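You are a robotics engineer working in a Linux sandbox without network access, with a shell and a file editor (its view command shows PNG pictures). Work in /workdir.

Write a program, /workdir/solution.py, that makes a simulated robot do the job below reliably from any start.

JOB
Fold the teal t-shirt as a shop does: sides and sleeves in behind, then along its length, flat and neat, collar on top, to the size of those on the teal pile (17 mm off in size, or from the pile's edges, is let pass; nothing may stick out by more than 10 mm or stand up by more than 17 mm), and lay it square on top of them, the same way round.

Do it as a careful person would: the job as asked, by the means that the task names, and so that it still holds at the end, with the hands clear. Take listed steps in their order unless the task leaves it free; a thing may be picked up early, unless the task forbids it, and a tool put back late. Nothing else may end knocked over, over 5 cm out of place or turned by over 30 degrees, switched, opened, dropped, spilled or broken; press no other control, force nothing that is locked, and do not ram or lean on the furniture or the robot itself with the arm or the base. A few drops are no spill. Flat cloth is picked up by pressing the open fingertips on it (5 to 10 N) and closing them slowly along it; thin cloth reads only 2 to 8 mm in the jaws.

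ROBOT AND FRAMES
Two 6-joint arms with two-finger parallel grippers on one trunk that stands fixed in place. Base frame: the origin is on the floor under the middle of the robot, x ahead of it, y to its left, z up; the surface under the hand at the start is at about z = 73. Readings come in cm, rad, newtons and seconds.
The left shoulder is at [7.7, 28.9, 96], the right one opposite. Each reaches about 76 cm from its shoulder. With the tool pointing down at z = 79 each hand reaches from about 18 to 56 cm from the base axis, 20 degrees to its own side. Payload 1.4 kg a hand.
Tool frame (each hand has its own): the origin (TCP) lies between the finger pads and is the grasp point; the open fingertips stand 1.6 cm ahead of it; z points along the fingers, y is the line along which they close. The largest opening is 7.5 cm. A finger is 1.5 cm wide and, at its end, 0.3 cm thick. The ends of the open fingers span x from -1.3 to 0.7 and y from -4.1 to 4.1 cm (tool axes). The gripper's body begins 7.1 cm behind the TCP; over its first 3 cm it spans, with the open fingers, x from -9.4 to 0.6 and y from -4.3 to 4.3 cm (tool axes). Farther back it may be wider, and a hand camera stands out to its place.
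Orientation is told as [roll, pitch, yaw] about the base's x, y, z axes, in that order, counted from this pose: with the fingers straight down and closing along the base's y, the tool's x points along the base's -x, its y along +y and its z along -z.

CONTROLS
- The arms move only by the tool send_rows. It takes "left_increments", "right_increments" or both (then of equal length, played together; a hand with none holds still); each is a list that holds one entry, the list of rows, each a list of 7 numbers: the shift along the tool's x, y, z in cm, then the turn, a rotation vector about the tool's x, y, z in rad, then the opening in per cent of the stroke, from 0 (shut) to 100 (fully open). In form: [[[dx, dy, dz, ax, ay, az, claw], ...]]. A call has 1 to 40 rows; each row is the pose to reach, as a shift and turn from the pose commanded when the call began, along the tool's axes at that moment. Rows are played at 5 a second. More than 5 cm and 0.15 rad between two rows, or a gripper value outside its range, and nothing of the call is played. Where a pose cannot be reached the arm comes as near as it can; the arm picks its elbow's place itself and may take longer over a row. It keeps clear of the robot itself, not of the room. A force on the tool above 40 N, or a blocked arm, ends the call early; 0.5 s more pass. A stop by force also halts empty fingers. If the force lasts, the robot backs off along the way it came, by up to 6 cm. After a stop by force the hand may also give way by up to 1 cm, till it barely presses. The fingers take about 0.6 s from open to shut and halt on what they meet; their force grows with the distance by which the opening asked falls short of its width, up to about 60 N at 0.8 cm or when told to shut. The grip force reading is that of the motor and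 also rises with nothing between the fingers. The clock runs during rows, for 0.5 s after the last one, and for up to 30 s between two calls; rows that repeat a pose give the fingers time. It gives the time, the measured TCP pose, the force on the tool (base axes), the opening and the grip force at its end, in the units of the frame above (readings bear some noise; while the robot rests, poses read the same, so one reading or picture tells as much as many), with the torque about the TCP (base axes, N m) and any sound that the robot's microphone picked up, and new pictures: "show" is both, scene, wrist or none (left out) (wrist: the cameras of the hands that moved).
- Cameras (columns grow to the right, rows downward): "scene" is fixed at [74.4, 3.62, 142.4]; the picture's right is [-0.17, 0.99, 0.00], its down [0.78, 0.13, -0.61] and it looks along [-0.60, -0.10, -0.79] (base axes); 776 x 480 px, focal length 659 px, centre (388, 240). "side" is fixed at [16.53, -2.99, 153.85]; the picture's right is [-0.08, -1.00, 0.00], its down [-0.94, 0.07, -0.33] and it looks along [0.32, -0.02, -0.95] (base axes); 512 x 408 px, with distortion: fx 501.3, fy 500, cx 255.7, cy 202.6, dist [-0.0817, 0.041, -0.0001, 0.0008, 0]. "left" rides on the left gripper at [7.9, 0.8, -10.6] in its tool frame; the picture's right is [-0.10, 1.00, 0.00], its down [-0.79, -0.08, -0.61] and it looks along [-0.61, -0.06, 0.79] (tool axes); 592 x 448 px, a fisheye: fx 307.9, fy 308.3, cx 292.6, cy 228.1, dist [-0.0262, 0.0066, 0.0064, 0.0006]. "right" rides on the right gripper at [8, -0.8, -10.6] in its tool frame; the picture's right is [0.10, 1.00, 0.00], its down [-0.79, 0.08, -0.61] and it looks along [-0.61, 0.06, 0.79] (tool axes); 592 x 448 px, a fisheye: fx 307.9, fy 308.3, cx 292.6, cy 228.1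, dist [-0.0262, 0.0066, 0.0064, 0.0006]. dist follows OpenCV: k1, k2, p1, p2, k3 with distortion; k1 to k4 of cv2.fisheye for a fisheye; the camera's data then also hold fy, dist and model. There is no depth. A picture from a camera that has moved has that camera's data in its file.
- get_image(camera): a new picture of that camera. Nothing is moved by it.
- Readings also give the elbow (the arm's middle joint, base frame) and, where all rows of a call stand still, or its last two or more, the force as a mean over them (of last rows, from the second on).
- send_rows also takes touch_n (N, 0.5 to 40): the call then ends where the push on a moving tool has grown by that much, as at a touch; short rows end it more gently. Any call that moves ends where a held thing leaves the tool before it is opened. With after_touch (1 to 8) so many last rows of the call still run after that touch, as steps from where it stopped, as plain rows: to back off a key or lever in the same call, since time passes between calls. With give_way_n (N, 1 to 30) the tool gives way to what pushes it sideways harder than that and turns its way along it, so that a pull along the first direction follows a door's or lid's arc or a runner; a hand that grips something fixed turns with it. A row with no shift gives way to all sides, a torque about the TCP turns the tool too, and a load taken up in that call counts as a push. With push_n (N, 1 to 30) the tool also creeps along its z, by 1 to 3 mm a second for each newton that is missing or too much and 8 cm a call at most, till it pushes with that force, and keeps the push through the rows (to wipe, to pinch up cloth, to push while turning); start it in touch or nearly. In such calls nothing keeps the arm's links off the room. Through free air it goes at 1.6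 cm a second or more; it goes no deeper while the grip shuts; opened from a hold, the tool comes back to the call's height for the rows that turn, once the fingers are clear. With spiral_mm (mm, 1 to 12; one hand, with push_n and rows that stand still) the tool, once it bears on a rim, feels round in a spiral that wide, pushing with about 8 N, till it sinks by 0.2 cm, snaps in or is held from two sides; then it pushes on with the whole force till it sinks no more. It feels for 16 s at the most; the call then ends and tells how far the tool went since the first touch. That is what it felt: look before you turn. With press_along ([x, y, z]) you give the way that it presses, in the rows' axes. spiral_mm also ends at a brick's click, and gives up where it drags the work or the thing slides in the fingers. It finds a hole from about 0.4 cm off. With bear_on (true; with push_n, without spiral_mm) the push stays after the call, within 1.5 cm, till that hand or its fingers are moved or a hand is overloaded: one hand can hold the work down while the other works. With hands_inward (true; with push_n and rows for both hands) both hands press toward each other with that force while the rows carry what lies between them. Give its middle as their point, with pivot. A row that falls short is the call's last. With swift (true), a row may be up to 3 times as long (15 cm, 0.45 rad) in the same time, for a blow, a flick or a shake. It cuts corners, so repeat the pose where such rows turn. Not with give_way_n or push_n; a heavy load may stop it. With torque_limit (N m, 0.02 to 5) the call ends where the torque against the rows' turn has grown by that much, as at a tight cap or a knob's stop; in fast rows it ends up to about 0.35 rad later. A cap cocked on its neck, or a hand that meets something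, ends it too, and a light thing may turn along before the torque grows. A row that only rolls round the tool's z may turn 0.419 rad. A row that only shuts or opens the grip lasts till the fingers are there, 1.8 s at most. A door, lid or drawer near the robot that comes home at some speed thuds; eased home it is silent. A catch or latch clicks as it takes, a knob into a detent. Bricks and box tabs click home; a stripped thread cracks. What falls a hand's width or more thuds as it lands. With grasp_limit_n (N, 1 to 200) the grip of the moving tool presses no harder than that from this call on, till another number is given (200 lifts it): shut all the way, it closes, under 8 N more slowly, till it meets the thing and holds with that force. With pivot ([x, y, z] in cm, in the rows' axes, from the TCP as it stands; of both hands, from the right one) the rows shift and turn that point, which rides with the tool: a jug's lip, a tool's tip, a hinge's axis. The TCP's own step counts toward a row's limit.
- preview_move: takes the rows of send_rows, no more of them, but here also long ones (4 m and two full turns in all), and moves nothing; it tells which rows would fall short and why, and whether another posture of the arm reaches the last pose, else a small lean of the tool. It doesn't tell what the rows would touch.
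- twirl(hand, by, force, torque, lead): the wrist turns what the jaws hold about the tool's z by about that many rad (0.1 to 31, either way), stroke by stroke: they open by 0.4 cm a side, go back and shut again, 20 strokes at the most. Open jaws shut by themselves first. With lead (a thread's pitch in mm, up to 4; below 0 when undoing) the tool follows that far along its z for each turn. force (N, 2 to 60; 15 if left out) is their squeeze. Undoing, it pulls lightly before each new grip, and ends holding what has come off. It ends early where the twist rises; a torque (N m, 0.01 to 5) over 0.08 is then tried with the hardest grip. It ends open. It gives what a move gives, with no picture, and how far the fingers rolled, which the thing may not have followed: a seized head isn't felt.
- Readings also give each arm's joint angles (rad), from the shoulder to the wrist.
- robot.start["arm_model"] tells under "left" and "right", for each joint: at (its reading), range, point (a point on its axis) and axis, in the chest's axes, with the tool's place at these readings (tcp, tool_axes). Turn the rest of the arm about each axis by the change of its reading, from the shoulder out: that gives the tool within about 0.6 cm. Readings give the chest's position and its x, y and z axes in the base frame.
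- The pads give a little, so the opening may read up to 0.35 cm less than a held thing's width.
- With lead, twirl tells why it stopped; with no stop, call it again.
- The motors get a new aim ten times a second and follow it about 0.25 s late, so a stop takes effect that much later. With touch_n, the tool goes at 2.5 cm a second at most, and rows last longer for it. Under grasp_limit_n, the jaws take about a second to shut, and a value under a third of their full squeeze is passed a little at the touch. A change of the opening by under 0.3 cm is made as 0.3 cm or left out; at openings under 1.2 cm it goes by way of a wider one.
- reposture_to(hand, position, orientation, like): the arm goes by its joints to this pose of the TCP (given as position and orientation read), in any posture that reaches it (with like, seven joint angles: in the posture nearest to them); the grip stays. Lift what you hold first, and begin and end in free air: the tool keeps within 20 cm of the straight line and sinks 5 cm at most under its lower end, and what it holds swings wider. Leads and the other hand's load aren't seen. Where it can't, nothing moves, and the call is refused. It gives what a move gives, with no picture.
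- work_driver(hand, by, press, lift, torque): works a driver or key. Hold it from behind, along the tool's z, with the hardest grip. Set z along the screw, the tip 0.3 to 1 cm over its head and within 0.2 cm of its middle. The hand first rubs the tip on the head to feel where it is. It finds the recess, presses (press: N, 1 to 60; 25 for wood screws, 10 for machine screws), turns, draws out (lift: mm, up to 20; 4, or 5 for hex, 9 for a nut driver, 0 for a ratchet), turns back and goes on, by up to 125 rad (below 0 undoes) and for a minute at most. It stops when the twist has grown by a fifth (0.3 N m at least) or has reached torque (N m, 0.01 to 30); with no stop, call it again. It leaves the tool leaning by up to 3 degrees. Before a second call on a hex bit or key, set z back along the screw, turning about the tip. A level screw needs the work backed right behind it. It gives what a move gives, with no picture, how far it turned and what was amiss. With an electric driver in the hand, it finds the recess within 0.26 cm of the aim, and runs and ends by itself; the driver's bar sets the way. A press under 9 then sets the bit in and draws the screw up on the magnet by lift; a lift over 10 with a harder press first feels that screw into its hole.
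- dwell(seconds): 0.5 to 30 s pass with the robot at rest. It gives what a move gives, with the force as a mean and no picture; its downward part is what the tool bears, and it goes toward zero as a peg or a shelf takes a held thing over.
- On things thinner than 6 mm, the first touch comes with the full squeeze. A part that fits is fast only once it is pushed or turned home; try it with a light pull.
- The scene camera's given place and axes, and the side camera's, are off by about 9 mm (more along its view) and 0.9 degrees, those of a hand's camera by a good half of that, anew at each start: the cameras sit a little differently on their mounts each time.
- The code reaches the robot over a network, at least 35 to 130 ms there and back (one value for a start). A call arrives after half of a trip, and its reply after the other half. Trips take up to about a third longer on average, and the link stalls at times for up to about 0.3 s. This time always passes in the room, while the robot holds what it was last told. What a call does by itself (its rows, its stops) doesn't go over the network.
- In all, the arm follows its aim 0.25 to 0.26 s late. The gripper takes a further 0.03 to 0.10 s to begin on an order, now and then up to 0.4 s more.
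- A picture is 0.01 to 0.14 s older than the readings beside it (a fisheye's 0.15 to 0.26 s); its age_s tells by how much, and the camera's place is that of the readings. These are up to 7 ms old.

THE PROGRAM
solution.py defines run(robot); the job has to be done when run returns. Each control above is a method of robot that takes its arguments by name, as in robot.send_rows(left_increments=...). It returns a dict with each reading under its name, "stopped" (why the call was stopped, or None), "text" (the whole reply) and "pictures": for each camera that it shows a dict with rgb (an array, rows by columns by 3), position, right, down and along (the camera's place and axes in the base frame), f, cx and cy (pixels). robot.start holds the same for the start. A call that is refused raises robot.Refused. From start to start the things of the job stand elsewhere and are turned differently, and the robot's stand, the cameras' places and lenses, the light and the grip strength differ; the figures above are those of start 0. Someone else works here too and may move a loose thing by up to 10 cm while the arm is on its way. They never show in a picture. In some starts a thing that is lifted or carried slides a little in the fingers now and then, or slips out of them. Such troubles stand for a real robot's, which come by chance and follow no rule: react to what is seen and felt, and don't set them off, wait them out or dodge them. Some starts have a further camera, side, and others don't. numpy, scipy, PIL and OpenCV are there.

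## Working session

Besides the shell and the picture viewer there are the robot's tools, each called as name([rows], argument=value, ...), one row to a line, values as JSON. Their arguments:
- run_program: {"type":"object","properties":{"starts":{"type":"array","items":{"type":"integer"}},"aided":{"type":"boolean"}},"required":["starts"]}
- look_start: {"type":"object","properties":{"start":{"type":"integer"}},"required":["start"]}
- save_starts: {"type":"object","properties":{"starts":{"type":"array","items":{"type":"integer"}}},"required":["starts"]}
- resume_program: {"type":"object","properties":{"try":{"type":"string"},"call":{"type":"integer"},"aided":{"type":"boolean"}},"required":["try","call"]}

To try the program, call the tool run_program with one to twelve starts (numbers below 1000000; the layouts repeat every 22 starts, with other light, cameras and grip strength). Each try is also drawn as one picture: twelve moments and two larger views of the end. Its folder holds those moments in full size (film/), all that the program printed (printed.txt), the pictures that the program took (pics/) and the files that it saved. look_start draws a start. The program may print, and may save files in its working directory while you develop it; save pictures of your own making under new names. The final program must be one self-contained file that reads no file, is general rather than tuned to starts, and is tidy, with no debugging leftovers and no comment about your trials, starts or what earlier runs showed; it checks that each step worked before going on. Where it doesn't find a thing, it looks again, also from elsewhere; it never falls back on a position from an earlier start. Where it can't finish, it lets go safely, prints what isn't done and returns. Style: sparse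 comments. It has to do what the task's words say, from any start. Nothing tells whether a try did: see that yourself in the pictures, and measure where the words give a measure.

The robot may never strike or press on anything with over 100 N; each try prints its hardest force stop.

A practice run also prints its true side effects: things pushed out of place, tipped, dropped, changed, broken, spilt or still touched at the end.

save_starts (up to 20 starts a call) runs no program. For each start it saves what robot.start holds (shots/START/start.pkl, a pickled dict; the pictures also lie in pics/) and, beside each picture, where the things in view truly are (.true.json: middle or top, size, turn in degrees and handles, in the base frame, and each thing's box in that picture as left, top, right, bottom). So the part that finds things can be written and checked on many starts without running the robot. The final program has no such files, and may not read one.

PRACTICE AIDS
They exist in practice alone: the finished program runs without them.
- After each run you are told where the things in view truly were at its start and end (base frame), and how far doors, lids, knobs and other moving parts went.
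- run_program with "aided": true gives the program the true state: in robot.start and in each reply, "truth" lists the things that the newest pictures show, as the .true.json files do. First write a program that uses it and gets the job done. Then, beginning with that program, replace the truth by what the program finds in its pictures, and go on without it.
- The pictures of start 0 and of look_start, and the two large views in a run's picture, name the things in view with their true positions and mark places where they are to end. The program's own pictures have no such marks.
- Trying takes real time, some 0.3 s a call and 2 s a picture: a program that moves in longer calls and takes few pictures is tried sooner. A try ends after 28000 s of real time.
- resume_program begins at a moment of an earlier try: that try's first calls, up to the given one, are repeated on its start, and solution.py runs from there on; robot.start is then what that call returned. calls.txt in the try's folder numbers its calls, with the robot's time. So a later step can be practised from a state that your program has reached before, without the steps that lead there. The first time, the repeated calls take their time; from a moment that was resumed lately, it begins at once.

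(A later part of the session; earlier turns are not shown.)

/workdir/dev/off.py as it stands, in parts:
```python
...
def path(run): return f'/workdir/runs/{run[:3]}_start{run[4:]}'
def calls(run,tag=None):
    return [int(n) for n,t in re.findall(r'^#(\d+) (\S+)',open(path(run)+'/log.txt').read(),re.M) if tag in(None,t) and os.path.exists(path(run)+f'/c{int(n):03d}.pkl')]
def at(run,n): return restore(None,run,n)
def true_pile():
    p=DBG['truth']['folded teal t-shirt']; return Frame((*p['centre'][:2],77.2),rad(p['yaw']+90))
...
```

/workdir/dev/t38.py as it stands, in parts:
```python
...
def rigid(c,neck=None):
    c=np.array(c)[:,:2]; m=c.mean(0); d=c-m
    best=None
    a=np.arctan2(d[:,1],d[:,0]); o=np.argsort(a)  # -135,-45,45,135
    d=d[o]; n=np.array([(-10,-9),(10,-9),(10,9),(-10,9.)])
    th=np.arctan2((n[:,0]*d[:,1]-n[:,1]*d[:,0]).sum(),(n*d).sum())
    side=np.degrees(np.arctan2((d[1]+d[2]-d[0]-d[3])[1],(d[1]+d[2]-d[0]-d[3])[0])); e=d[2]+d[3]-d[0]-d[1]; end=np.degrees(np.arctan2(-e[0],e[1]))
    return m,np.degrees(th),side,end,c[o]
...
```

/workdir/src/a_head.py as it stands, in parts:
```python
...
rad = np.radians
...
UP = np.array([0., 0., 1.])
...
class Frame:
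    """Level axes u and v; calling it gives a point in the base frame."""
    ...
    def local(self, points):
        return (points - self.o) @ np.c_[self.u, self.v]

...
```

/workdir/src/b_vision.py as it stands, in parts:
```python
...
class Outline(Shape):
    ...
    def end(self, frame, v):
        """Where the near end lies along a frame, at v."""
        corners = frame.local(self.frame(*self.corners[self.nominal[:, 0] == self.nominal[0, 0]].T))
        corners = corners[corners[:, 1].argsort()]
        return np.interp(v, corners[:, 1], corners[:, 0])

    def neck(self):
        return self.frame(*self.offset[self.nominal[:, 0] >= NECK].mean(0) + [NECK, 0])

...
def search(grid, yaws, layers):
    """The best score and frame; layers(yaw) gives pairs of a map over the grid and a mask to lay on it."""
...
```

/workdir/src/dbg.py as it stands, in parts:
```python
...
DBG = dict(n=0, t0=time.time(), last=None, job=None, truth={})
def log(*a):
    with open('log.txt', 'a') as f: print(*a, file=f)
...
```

View /workdir/dev/m.png

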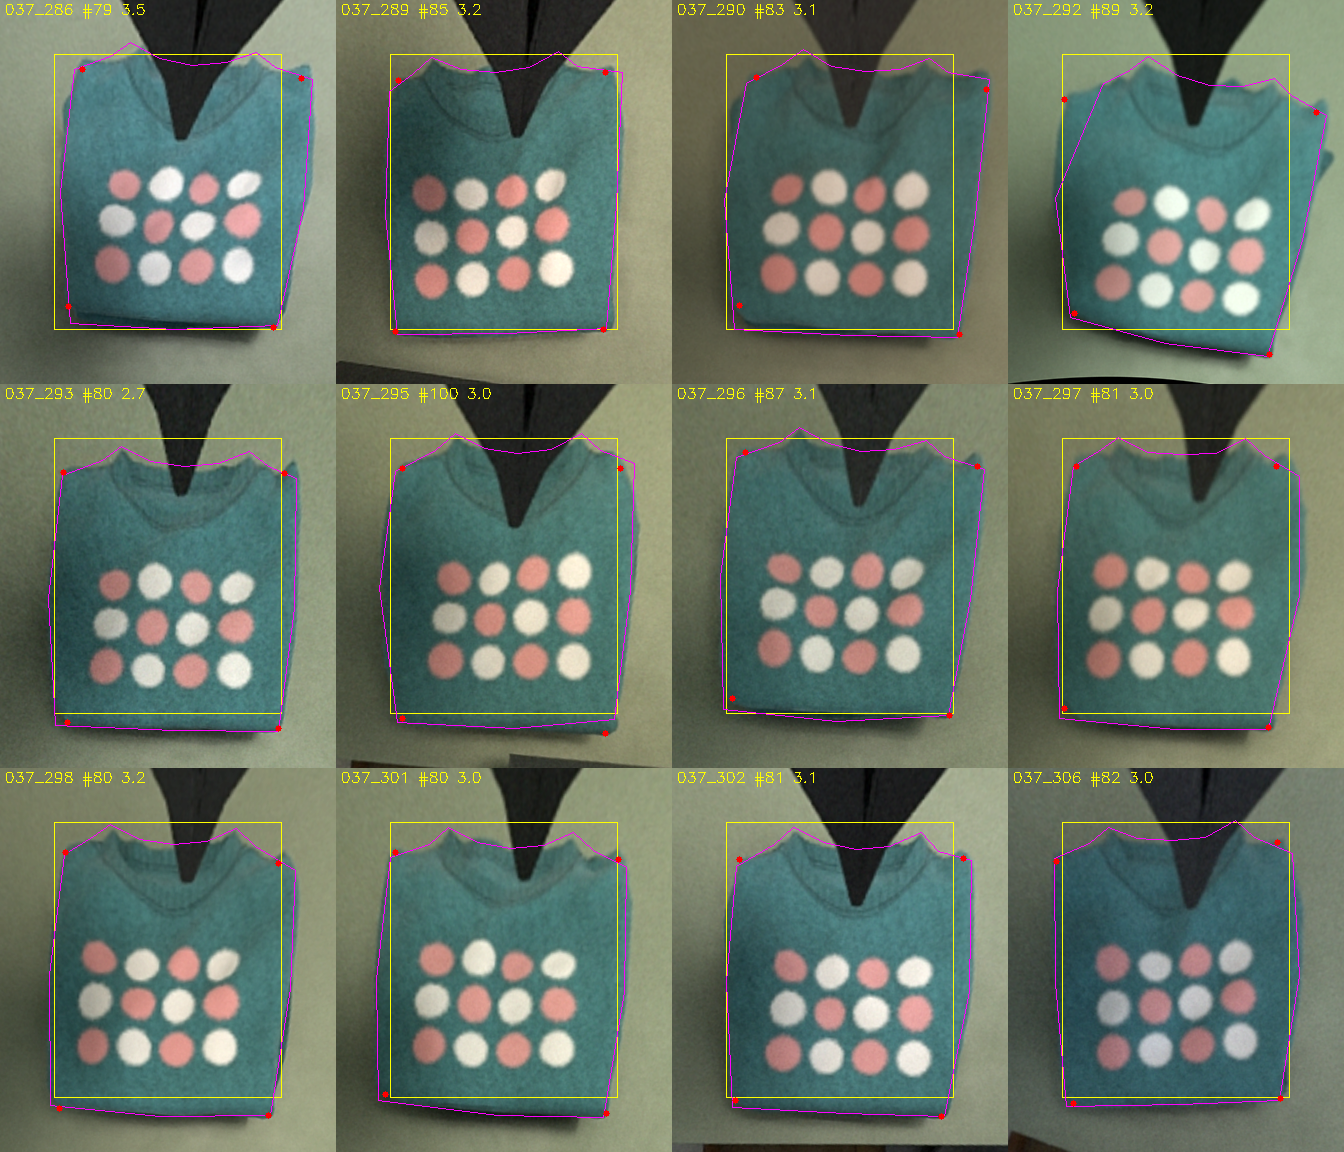

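```bash
cd /workdir; python3 dev/t38.py 036; python3 dev/t37.py 036 -1; cat dev/t38.py; cat src/dbg.py; cat src/x13.py
```

```text
036_2 before [ 10.6 -28. ] -29(-29 -28) after [-1.1  0.7] yaw 4.6 (side 4.8 end 4.3) corner [-12.1   8.5] pile [-0.1  0.1] 1.0 P [36. 42.] 0 bulge 0.0
036_45 before [  8.3 -26.1] -32(-33 -31) after [-1.4 -0.2] yaw -0.8 (side -1.7 end 0.5) corner [-12.   9.] pile [-0.1  0.1] 0.0 P [48. 39.] 5 bulge 0.0
036_73 before [  5.  -26.8] -32(-32 -32) after [-1.6  0.2] yaw -2.8 (side -3.0 end -2.6) corner [-11.5   9.7] pile [-0.1  0. ] 0.0 P [49. 40.] 18 bulge 0.0
036_77 before [  3.8 -27.6] -39(-40 -39) after [-1.5  0.5] yaw -0.1 (side -0.0 end -0.3) corner [-11.2   9.6] pile [-0.1  0.3] 1.0 P [53. 46.] 15 bulge 0.7
036_124 before [  9.9 -27. ] -38(-39 -37) after [-1.5 -0.5] yaw -1.7 (side -2.0 end -1.2) corner [-11.3   8.5] pile [0. 0.] 0.0 P [46. 40.] 353 bulge 0.7
036_128 before [  9.9 -25.1] -31(-33 -30) after [-0.3 -0.3] yaw -3.1 (side -3.5 end -2.5) corner [-10.2   9. ] pile [-0.   0.1] 0.0 P [44. 48.] 331 bulge 0.7
036_269 before [  9.9 -26.9] -31(-32 -29) after [-0.7 -0.1] yaw -0.0 (side -0.4 end 0.5) corner [-10.7   8.5] pile [-0.   0.1] 0.0 P [47. 45.] 331 bulge 0.0
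036_272 before [ 10.  -25.5] -28(-28 -28) after [-1.2 -0.6] yaw -2.7 (side -3.0 end -2.3) corner [-10.3   8.5] pile [-0.2  0.2] 1.0 P [39. 30.] 7 bulge 0.7
036_277 before [  8.4 -25.8] -28(-29 -27) after [-2.1  0.1] yaw -0.8 (side -1.0 end -0.7) corner [-11.5   9.4] pile [0. 0.] 1.0 P [44. 42.] 27 bulge 0.0
036_281 before [ 10.  -25.5] -28(-28 -29) after [-0.4 -0.4] yaw -0.9 (side -0.2 end -1.7) corner [-10.    8.9] pile [-0.   0.1] 0.0 P [42. 56.] 339 bulge 0.7
036_283 before [  9.8 -26.8] -30(-30 -29) after [-2.  -0.2] yaw -1.0 (side -1.2 end -0.9) corner [-11.6   8.6] pile [-0.1  0.1] 0.0 P [34. 49.] 31 bulge 0.0
036_285 before [ 10.3 -26.4] -29(-30 -28) after [-1.2  0.4] yaw -0.3 (side -0.7 end 0.3) corner [-11.8   9. ] pile [0. 0.] 0.0 P [45. 47.] 339 bulge 0.7
036_2 67 ag 0.96 mid [-0.24  0.79] yaw 1.5 | true [0.11 0.63] vc 0.7 yaw 3.9 | L [ 9.47 10.56 10.59] R [-8.42 -9.12 -8.46] near [-12.31 -11.94 -11.28] neck 9.9 10.1
036_45 68 ag 0.95 mid [-0.63 -0.08] yaw -2.1 | true [-0.6  0.1] vc -0.3 yaw -1.8 | L [ 9.86 10.03  9.66] R [ -8.98 -10.35 -10.36] near [-12.22 -12.92 -12.24] neck 10.0 10.2
036_73 66 ag 0.96 mid [-0.87  0.22] yaw -4.5 | true [-0.42 -0.05] vc 0.2 yaw -3.3 | L [10.39 10.58 10.08] R [ -8.   -10.23 -10.88] near [-11.81 -12.71 -12.75] neck 9.4 9.8
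036_77 66 ag 0.93 mid [-0.43  0.28] yaw -1.3 | true [-0.44 -0.22] vc 0.2 yaw -1.0 | L [10.29 10.06 10.  ] R [-8.76 -9.99 -9.42] near [-11.88 -12.34 -11.75] neck 9.9 9.4
036_124 68 ag 0.94 mid [-0.49 -0.53] yaw -3.2 | true [-0.56 -0.48] vc -0.5 yaw -2.4 | L [9.31 9.97 8.68] R [ -9.13 -10.85 -10.77] near [-11.6  -12.74 -12.65] neck 10.0 10.2
036_128 75 ag 0.95 mid [-0.   -0.67] yaw 1.8 | true [ 0.38 -0.5 ] vc -0.6 yaw 2.6 | L [ 7.72  9.39 10.43] R [ -9.76 -10.74 -11.2 ] near [-11.81 -11.64 -11.07] neck 10.0 9.7
036_269 68 ag 0.95 mid [ 0.02 -0.3 ] yaw -0.9 | true [ 0.69 -0.45] vc -0.1 yaw -0.8 | L [8.82 9.79 9.56] R [ -8.94 -10.4  -10.41] near [-11.38 -12.06 -11.48] neck 10.4 10.8
036_272 70 ag 0.95 mid [-0.29 -0.5 ] yaw -4.5 | true [ 0.23 -1.11] vc -0.8 yaw -3.8 | L [9.38 9.55 9.14] R [ -8.33 -10.64 -11.27] near [-10.85 -11.92 -11.98] neck 9.6 10.0
036_277 76 ag 0.95 mid [-1.04  0.09] yaw -4.2 | true [-1.21 -0.15] vc 0.1 yaw -1.7 | L [10.42 10.63  9.49] R [ -8.45 -10.45 -10.45] near [-12.32 -12.68 -12.45] neck 9.1 8.6
036_281 75 ag 0.95 mid [ 0.06 -0.5 ] yaw 0.1 | true [ 0.52 -0.56] vc -0.2 yaw 1.3 | L [ 8.88 10.25 10.49] R [ -9.61 -11.52 -11.25] near [-11.52 -12.01 -11.57] neck 10.5 10.8
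036_283 68 ag 0.96 mid [-0.8  -0.07] yaw -3.7 | true [-0.7  -0.31] vc -0.3 yaw -1.3 | L [9.88 9.81 9.15] R [ -8.32  -9.98 -10.34] near [-11.71 -12.72 -13.03] neck 9.4 9.0
036_285 67 ag 0.95 mid [-0.64  0.04] yaw -3.1 | true [-0.55 -0.01] vc 0.3 yaw -0.9 | L [9.31 9.66 9.13] R [-7.72 -9.79 -9.87] near [-12.11 -12.8  -12.22] neck 9.9 10.2
exec(open('/workdir/dev/off.py').read())
import ast
NOM=np.array([(-11.2,8.8),(-11.2,-8.8),(8.9,-9.2),(8.9,9.2)])
def rigid(c,neck=None):
    c=np.array(c)[:,:2]; m=c.mean(0); d=c-m
    best=None
    a=np.arctan2(d[:,1],d[:,0]); o=np.argsort(a)  # -135,-45,45,135
    d=d[o]; n=np.array([(-10,-9),(10,-9),(10,9),(-10,9.)])
    th=np.arctan2((n[:,0]*d[:,1]-n[:,1]*d[:,0]).sum(),(n*d).sum())
    side=np.degrees(np.arctan2((d[1]+d[2]-d[0]-d[3])[1],(d[1]+d[2]-d[0]-d[3])[0])); e=d[2]+d[3]-d[0]-d[1]; end=np.degrees(np.arctan2(-e[0],e[1]))
    return m,np.degrees(th),side,end,c[o]
for run in sum((runs(r) for r in sys.argv[1].split(',')),[]):
    T=open(path(run)+'/log.txt').read(); tw=[int(n) for n in re.findall(r'^#(\d+) (?:tow|draw)',T,re.M)]
    if not tw: continue
    hs=calls(run,'hover'); b=[n for n in hs if n<tw[0]][-1]; a=[n for n in hs if n>tw[0]]
    if not a: continue
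    J=at(run,b); Q=true_pile(); t=DBG['truth']['teal t-shirt']; m0,th0,s0,e0,c0=rigid(Q.local(np.array(t['corners'])))
    J=at(run,a[0]); Q1=true_pile(); t=DBG['truth']['teal t-shirt']; m,th,s,e,c=rigid(Q.local(np.array(t['corners'])))
    w=re.search(r'^WAY 1 (.*)',T,re.M); tune=re.search(r'^TUNE.*',T,re.M)
    print(run,'before',m0.round(1),'%.0f(%.0f %.0f)'%(th0,s0,e0),'after',m.round(1),'yaw %.1f (side %.1f end %.1f)'%(th,s,e),'corner',c[3].round(1),'pile',Q.local(Q1.o).round(1),'%.1f'%np.degrees(Q1.yaw-Q.yaw),'P',Q.o[:2].round(0),round(np.degrees(Q.yaw)%360), 'bulge %.1f'%(ast.literal_eval(w.group(1))[3][0]/0.3) if w else '')


# ---- development hooks ----
import os, sys, time, pickle, traceback, copy
np.set_printoptions(precision=2, suppress=True, linewidth=200)
START = int(os.getcwd().split('start')[-1].split('_')[0]) if 'start' in os.getcwd() else 0
DBG = dict(n=0, t0=time.time(), last=None, job=None, truth={})
def log(*a):
    with open('log.txt', 'a') as f: print(*a, file=f)
def _truth(name='teal t-shirt'): return DBG['truth'].get(name)
def _caller():
    f = sys._getframe(2)
    while f and f.f_code.co_name in ('send', 'play', 'go', '_send', '_fit', '<dictcomp>', '<listcomp>'): f = f.f_back
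    return f.f_code.co_name
def _note(r):
    for t in sorted(r.get('truth') or [], key=lambda t: t['centre'][2]):
        if t['name'] == 'teal t-shirt' or t['centre'][2] > 75.5: DBG['truth'][t['name']] = t
_send0 = Hands.send
def _send(self, paths, options):
    if options.get('show') and DBG.get('both'): options = dict(options, show='both')
    r = _send0(self, paths, options); DBG['n'] += 1; DBG['last'] = r; tag = _caller(); _note(r)
    log(f"#{DBG['n']} {tag} t={r['t']:.1f} real={time.time()-DBG['t0']:.0f} {r['stopped'] or ''}", ' '.join(l[:10] + l[55:] for l in r['text'].split('\n') if 'out of reach' in l))
    for h in paths:
        A = self[h]; p, R = A.pose()
        log('   ', h[0], p, 'err', p - A.goal.tip, np.degrees(vec(R @ A.goal.R.T)).round(1), 'F', r[h + '_contact_force'], 'w', r[h + '_width'], 'g', r[h + '_grip_force'])
    for t in r.get('truth') or []:
        if t['name'] == 'teal t-shirt' and r.get('pictures'): log('    T', t.get('own_corners'), t.get('neck'), 'top', t.get('top_z'))
    J = DBG['job']
    if r.get('pictures') and J:
        pickle.dump(dict(r=dict(r), arms={h: {**A.__dict__, 'goal': tuple(A.goal)} for h, A in self.arms.items()}, tag=tag, hands=list(paths),
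                         home=J.home_errors, pile=J.pile and (J.pile.o, J.pile.yaw), pile_errors=getattr(J, 'pile_errors', None), overview=J.overview_errors, truth=DBG['truth']), open(f"c{DBG['n']:03d}.pkl", 'wb'))
    return r
Hands.send = _send
_rows0 = Arm.rows
def _rows(self, path):
    aim = self.aim; rows = _rows0(self, path); J = DBG['job']
    if J and not DBG.get('mock'):
        with open('aims.pkl', 'ab') as f: pickle.dump((DBG['n'] + 1, [h for h in HANDS if J.hands[h] is self][0], aim, rows), f)
    return rows
Arm.rows = _rows
_fit0 = Shape.fit
def _fit(self, views, *a):
    t0 = time.process_time(); _fit0(self, views, *a); F = self.frame
    log('  FIT', _caller(), getattr(self, 'stage', 'print'), F.o, np.degrees(F.yaw).round(1), f'cpu {time.process_time()-t0:.2f}')
    for v in views: log('      view', v.moved[:3], np.degrees(v.moved[3:]).round(1), 'agree', round(v.agreement, 2))
    if isinstance(self, Outline):
        log('      du', self.offset[:, 0].round(1)); log('      dv', self.offset[:, 1].round(1)); t = _truth()
        if t: log('      neck err', (self.neck() - t['neck'])[:2], 'corners', [F.local(np.array(c)).round(1).tolist() for c in t['own_corners']])
    else:
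        t = _truth('folded teal t-shirt')
        if t: log('      pile true in fit', F.local(np.array(t['centre'])), round((t['yaw'] + 90 - np.degrees(F.yaw) + 180) % 360 - 180, 1))
    return self
Shape.fit = _fit
_misfit0 = misfit
def misfit(*a):
    m = _misfit0(*a); log('      misfit', m); return m
def rel():
    t, p = _truth(), _truth('folded teal t-shirt')
    if not (t and p): return
    Q = Frame((*p['centre'][:2], 77.2), rad(p['yaw'] + 90)); f = lambda x: ((np.array(x) - Q.o) @ np.c_[Q.u, Q.v, UP]).round(1).tolist()
    log('REL centre', f(t['centre']), 'corners', f(t['corners']), 'neck', f(t['neck']), 'hem', f(t['own_corners'][:2]), 'top', round(t['top_z'] - 77.2, 1))
_rec0 = Job.let_go
def _rec(self):
    if sys.exc_info()[1]: log('SETBACK', repr(sys.exc_info()[1]))
    _rec0(self)
Job.let_go = _rec
_init0 = Job.__init__
def _init(self, robot): _init0(self, robot); DBG['job'] = self; _note(robot.start)
Job.__init__ = _init
def restore(robot, run, n):
    d = pickle.load(open(f'/workdir/runs/{run[:3]}_start{run[4:]}/c{int(n):03d}.pkl', 'rb')); J = Job.__new__(Job); H = J.hands = Hands.__new__(Hands); H.robot = robot; H.arms = {}
    for h in HANDS:
        A = H.arms[h] = Arm.__new__(Arm); A.__dict__.update(d['arms'][h]); A.goal = Step(*A.goal)
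    J.home_errors, J.pile, J.pile_errors = d['home'], d['pile'] and Frame(*d['pile']), d['pile_errors']
    J.overview_errors = d.get('overview'); J.drags = J.tugs = 0; J.towed = False
    J.views = [View(d['r']['pictures'][h], H[h]) for h in d['hands']]; DBG.update(n=int(n), job=J, last=d['r'], truth=d['truth']); return J
_run0 = run
def run(robot):
    try: globals().get('experiment', _run0)(robot)
    except Exception: log(traceback.format_exc()); print('error')


def note(J, packet, tag):
    P = J.pile; M = packet.middle(); C = P.local(packet.frame(*packet.corners.T))
    log('PLACED', tag, P.local(M.o), np.degrees(M.yaw - P.yaw).round(1), 'edges', np.r_[-C.min(0), C.max(0)] - [HALF_LENGTH, HALF_WIDTH] * 2); rel()
_look0 = Job.look_on_pile
def _look(self):
    try: packet = _look0(self)
    except Setback: rel(); raise
    note(self, packet, DBG.get('tag')); return packet
Job.look_on_pile = _look
_draw0 = Job.draw
def _draw(self, pin, side, keys):
    DBG['tag'] = 'tow' if len(keys) > 3 else 'tug'; log('TUG' if len(keys) == 3 else 'WAY', side, np.array(keys)[:, :2].round(1).tolist()); _draw0(self, pin, side, keys)
Job.draw = _draw
_tow0 = Job.tow
def _tow(self, packet):
    P = self.pile; S = packet.middle(); log('GRIP', P.local(S.o), np.degrees(S.yaw - P.yaw).round(1), 'w', [round(float(packet.edge(u, 1) + packet.edge(u, -1)), 1) for u in (23, 32, 42)]); _tow0(self, packet)
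Job.tow = _tow
_pat0 = Job.pat
def _pat(self, spots):
    DBG['tag'] = 'pat'
    extra = [(-3, 5.5, 45), (-3, -5.5, -45), (6, -6, 45), (4, 5.5, -45)]
    for spot in spots + extra:
        _pat0(self, [spot]); self.hands.go({'left': [Step()]}, look=True); log('NOTE pat', spot, 'top', round(_truth()['top_z'] - 77.2, 1))
Job.pat = _pat
def mock_patch(M):
    global rel
    rel = lambda: None; DBG["mock"] = True
```

```bash
cd /workdir; cat dev/off.py; grep -n "scoop\|draw\b\|draw " runs/037_start286/log.txt | cut -c1-330; grep -n "scoop\|draw\b\|draw " runs/037_start302/log.txt | cut -c1-330
```

```text
import sys,os,pickle,re,glob; sys.path[:0]=['/workdir','/workdir/dev']
os.makedirs('/tmp/t10',exist_ok=True); os.chdir('/tmp/t10')
from solution import *
import solution as SOL
SOL.log=lambda *a: None
def runs(prefix):
    return [prefix[:3]+'_'+d.split('start')[1] for d in sorted(glob.glob(f'/workdir/runs/{prefix[:3]}_start{prefix[4:] or "*"}'),key=lambda d:int(d.split('start')[1]))]
def path(run): return f'/workdir/runs/{run[:3]}_start{run[4:]}'
def calls(run,tag=None):
    return [int(n) for n,t in re.findall(r'^#(\d+) (\S+)',open(path(run)+'/log.txt').read(),re.M) if tag in(None,t) and os.path.exists(path(run)+f'/c{int(n):03d}.pkl')]
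def at(run,n): return restore(None,run,n)
def true_pile():
    p=DBG['truth']['folded teal t-shirt']; return Frame((*p['centre'][:2],77.2),rad(p['yaw']+90))
def ortho(view,F,ur,vr,z=0,k=12):
    U,V=np.meshgrid(np.arange(ur[1],ur[0],-1/k),np.arange(vr[1],vr[0],-1/k),indexing='ij'); q=view.project(F(U,V,z)).astype(np.float32)
    im=cv2.remap(view.picture['rgb'],q[...,0],q[...,1],cv2.INTER_CUBIC)[...,::-1]
    return np.clip(im*(170/np.percentile(view.picture['rgb'],90)),0,255).astype(np.uint8).copy(), (lambda u,v:(int((vr[1]-v)*k),int((ur[1]-u)*k)))
def sheet(ims,cols,name='m.png'):
    ims=list(ims)+[ims[0]*0]*(-len(ims)%cols); cv2.imwrite('/workdir/dev/'+name,np.vstack([np.hstack(ims[i:i+cols]) for i in range(0,len(ims),cols)]))
def heights(views,F,ur,vr,zs,k=6,win=4.):
    U,V=np.meshgrid(np.arange(ur[1],ur[0],-1/k),np.arange(vr[1],vr[0],-1/k),indexing='ij'); G=lambda a,s:cv2.GaussianBlur(a,(0,0),s)
    gs=[np.log(v.picture['rgb'].astype(np.float32).sum(2)+10) for v in views]; sc=[]
    for z in zs:
        o=[]
        for v,g in zip(views,gs):
            q=v.project(F(U,V,z)).astype(np.float32); a=cv2.remap(G(g,0.7),q[...,0],q[...,1],cv2.INTER_LINEAR); a=a-G(a,2.5); o.append(a/np.sqrt(G(a*a,2.5)+2e-5))
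        sc.append(sum(G(o[i]*o[j],win) for i in range(len(o)) for j in range(i))/(len(o)*(len(o)-1)/2))
    sc=np.array(sc); from scipy.ndimage import gaussian_filter1d,median_filter
    sc=gaussian_filter1d(sc,1,axis=0); return median_filter(np.array(zs)[sc.argmax(0)],5),sc.max(0)
def colour(Z,C,lo=0,hi=6):
    im=cv2.applyColorMap(np.clip((Z-lo)/(hi-lo)*255,0,255).astype(np.uint8),cv2.COLORMAP_TURBO); im[C<0.2]//=4; return im
249:#52 scoop t=153.0 real=1059  
251:#53 scoop t=155.7 real=1083  
253:#54 scoop t=157.6 real=1105  
255:#55 scoop t=159.4 real=1129  
257:#56 scoop t=160.9 real=1155  
259:#57 draw t=164.7 real=1241  
261:#58 draw t=168.4 real=1311  
263:#59 draw t=171.4 real=1329  
255:#54 scoop t=157.0 real=1053  
257:#55 scoop t=159.9 real=1078  
259:#56 scoop t=161.9 real=1099  
261:#57 scoop t=163.7 real=1118  
263:#58 scoop t=165.2 real=1133  
265:#59 draw t=168.8 real=1169  
267:#60 draw t=172.4 real=1208  
269:#61 draw t=175.5 real=1231  
```

```bash
cd /workdir; cat > dev/t47.py <<'E'
exec(open('/workdir/dev/off.py').read())
import ast
exec(open('/workdir/dev/t38.py').read().split('for run in')[0].split('import ast')[1])
for run in sum((runs(r) for r in sys.argv[1].split(',')),[]):
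    T=open(path(run)+'/log.txt').read(); tw=[int(n) for n in re.findall(r'^#(\d+) (?:tow|draw)',T,re.M)]
    if not tw: continue
    hs=calls(run,'hover'); b=[n for n in hs if n<tw[0]][-1]; a=[n for n in hs if n>tw[0]]
    if not a: continue
    J=at(run,b); Q=true_pile(); P=J.pile; t=DBG['truth']['teal t-shirt']; m0,th0,s0,e0,c0=rigid(Q.local(np.array(t['corners'])))
    J=at(run,a[0]); t=DBG['truth']['teal t-shirt']; m,th,s,e,c=rigid(Q.local(np.array(t['corners']))); neck=Q.local(np.array(t['neck'])); com=Q.local(np.array(t['centre']))
    w=np.array(ast.literal_eval(re.search(r'^WAY 1 (.*)',T,re.M).group(1)))
    L={int(n):(np.array(p.split(),float),np.array(er.split(),float),ast.literal_eval(F),float(ww)) for n,p,er,F,ww in re.findall(r'^#(\d+) .*\n +l \[(.*?)\] err \[(.*?)\].* F (\[.*?\]) w (\S+)',T,re.M)}
    n0=tw[0]; n1=[n for n in tw if n<a[0]][-2]
    pin0=Frame((*w[0],0),rad(th0)).local(np.r_[c0[3],0]); end=Frame((*w[-1],0),rad(th)).local(np.r_[c[3],0])
    print(run.ljust(8),'w',[L[n][3] for n in range(n0-2,n1+1)],'corner-pin',pin0.round(1),'corner-end',end.round(1),'end',w[-1],'err',(L[n1][1]@np.c_[P.u,P.v,UP]).round(1),'pileerr',Q.local(P.o).round(1),'com',com.round(1),'neckv %.1f'%neck[1],'yaw %.1f'%th)
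E
python3 dev/t47.py 036,037,034
```

```text
036_2    w [1.15, 0.78, 0.78, 0.74] corner-pin [-2.3  2.8] corner-end [-2.2  1.2] end [-9.8  7.5] err [-0.1 -0.4  0.2] pileerr [-0.2  0. ] com [-1.7  0.7] neckv 2.0 yaw 4.6
036_45   w [1.12, 0.78, 0.78, 0.76] corner-pin [-2.8  1.8] corner-end [-2.7  0.8] end [-9.3  8.1] err [-0.1 -0.3  0.2] pileerr [-0.1 -0.1] com [-2.4  0.3] neckv 0.1 yaw -0.8
036_73   w [0.92, 0.88, 0.86, 0.86] corner-pin [-2.7  2.7] corner-end [-1.7  1.6] end [-9.8  8. ] err [ 0.3 -0.5  0.2] pileerr [-0.1  0. ] com [-2.2  0.1] neckv -0.7 yaw -2.8
036_77   w [0.77, 0.74, 0.74, 0.7] corner-pin [-2.5  2.7] corner-end [-1.5  1.2] end [-9.7  8.4] err [ 0.7 -0.4  0.6] pileerr [0.4 0.6] com [-2.3  0.1] neckv 0.4 yaw -0.1
036_124  w [0.72, 0.68, 0.61, 0.61] corner-pin [-3.   2.7] corner-end [-2.   0.6] end [-9.3  7.8] err [ 0.5 -0.6 -0. ] pileerr [0.  0.2] com [-2.3 -0.5] neckv -1.7 yaw -1.7
036_128  w [0.94, 0.62, 0.62, 0.62] corner-pin [-4.3  3.3] corner-end [-0.6  1.3] end [-9.7  7.6] err [ 1.  -0.7 -0.1] pileerr [-0.8  1.1] com [-0.7 -0.3] neckv -1.0 yaw -3.1
036_269  w [0.61, 0.56, 0.56, 0.45] corner-pin [-2.1  2.4] corner-end [-0.6  0.7] end [-10.1   7.8] err [ 0.  -0.5  0.2] pileerr [ 0.1 -0.1] com [-1.1 -0.4] neckv -0.1 yaw -0.0
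036_272  w [0.78, 0.74, 0.74, 0.71] corner-pin [-3.   2.5] corner-end [-1.8  0.7] end [-8.6  7.7] err [-0.1 -0.5  0.1] pileerr [-0.2 -0.1] com [-1.6 -0.9] neckv -1.6 yaw -2.7
036_277  w [0.94, 0.9, 0.9, 0.9] corner-pin [-3.1  3.2] corner-end [-1.8  1.7] end [-9.7  7.7] err [ 0.1 -0.2 -0.1] pileerr [0.3 0.5] com [-2.9 -0.1] neckv 1.1 yaw -0.8
036_281  w [0.75, 0.58, 0.58, 0.56] corner-pin [-2.7  2.7] corner-end [-0.1  0.6] end [-9.9  8.3] err [ 0.6 -1.   0.2] pileerr [-0.5  0.2] com [-0.8 -0.6] neckv -1.2 yaw -0.9
036_283  w [0.91, 0.63, 0.61, 0.65] corner-pin [-2.9  1.8] corner-end [-2.1  1.1] end [-9.5  7.5] err [ 0.1 -0.2  0.3] pileerr [-0.3 -0.3] com [-2.5 -0.3] neckv -1.8 yaw -1.0
036_285  w [0.8, 0.74, 0.74, 0.74] corner-pin [-2.4  3.2] corner-end [-1.5  1.4] end [-10.3   7.6] err [-0.  -0.8  0. ] pileerr [-0.1  0.4] com [-2.3  0.1] neckv 0.6 yaw -0.3
037_286  w [1.05, 0.57, 0.55, 0.55] corner-pin [-2.3  3.1] corner-end [-0.2  0.7] end [-9.3  7.5] err [ 0.4 -0.7  0. ] pileerr [-0.   0.1] com [-1.1 -1.5] neckv -2.3 yaw -4.2
037_289  w [1.12, 0.77, 0.77, 0.77] corner-pin [-3.2  3.1] corner-end [-1.6  1.4] end [-9.9  7.7] err [ 0.3 -0.4  0.2] pileerr [-0.4 -0.1] com [-1.9  0.4] neckv 1.5 yaw 1.9
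037_290  w [0.55, 0.53, 0.53, 0.5] corner-pin [-2.   2.4] corner-end [-0.2  0.4] end [-9.3  7.8] err [ 0.4 -0.7  0. ] pileerr [0.1 0.1] com [-1.3 -1.9] neckv -2.5 yaw -5.1
037_292  w [1.02, 0.59, 0.78, 0.77] corner-pin [-1.6  2.3] corner-end [-2.   1.8] end [-8.1  6.4] err [ 0.2 -0.4  0.3] pileerr [ 0.5 -0.3] com [-2.3 -1.1] neckv -2.4 yaw -6.4
037_293  w [0.84, 0.63, 0.63, 0.63] corner-pin [-3.9  1.6] corner-end [-3.2  0.4] end [-8.9  7.8] err [ 0.3 -0.5  0.2] pileerr [-0.2 -0.1] com [-2.5 -0.3] neckv -1.3 yaw -0.8
037_295  w [0.76, 0.44, 0.46, 0.46] corner-pin [-2.5  2. ] corner-end [-1.3  1.1] end [-10.4   7.3] err [ 0.2 -0.5  0.4] pileerr [-0.2 -0.7] com [-2.5 -0.3] neckv -1.1 yaw -1.7
037_296  w [1.05, 0.68, 0.68, 0.68] corner-pin [-3.1  2.3] corner-end [-0.5  1.3] end [-9.7  7.6] err [ 0.6 -0.7  0.1] pileerr [0.2 0.4] com [-1.1 -1.1] neckv -2.0 yaw -4.1
037_297  w [1.23, 0.68, 0.66, 0.66] corner-pin [-3.1  2.7] corner-end [-1.2  2.1] end [-10.    7.3] err [ 0.8 -0.3  0.5] pileerr [0.4 0.6] com [-2.4  0.1] neckv 0.3 yaw -2.0
037_298  w [1.08, 0.74, 0.74, 0.74] corner-pin [-3.7  2.4] corner-end [-3.1  0.8] end [-9.3  8.1] err [ 0.6 -0.4  0.3] pileerr [0.2 0.3] com [-2.8  0. ] neckv 0.3 yaw -2.0
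037_301  w [0.94, 0.66, 0.66, 0.66] corner-pin [-1.5  2.3] corner-end [-1.6  2. ] end [-9.7  7.9] err [ 0.4 -0.5  0.3] pileerr [ 0.3 -0.6] com [-2.2  0.2] neckv -0.1 yaw -2.3
037_302  w [0.73, 0.57, 0.57, 0.55] corner-pin [-2.2  2.2] corner-end [-1.8  0.6] end [-9.6  7.8] err [-0.  -0.4  0.5] pileerr [-0.2 -0.6] com [-2.7 -0.2] neckv -1.1 yaw -1.7
037_306  w [0.69, 0.69, 0.66, 0.66] corner-pin [-3.2  3. ] corner-end [-1.6  1. ] end [-10.2   7.8] err [-0.  -0.3  0.2] pileerr [-0.2  0.2] com [-1.9  0. ] neckv 0.5 yaw 3.0Traceback (most recent call last):
  File "/workdir/dev/t47.py", line 11, in <module>
    w=np.array(ast.literal_eval(re.search(r'^WAY 1 (.*)',T,re.M).group(1)))
                                ^^^^^^^^^^^^^^^^^^^^^^^^^^^^^^^^^^^^^^
AttributeError: 'NoneType' object has no attribute 'group'
```

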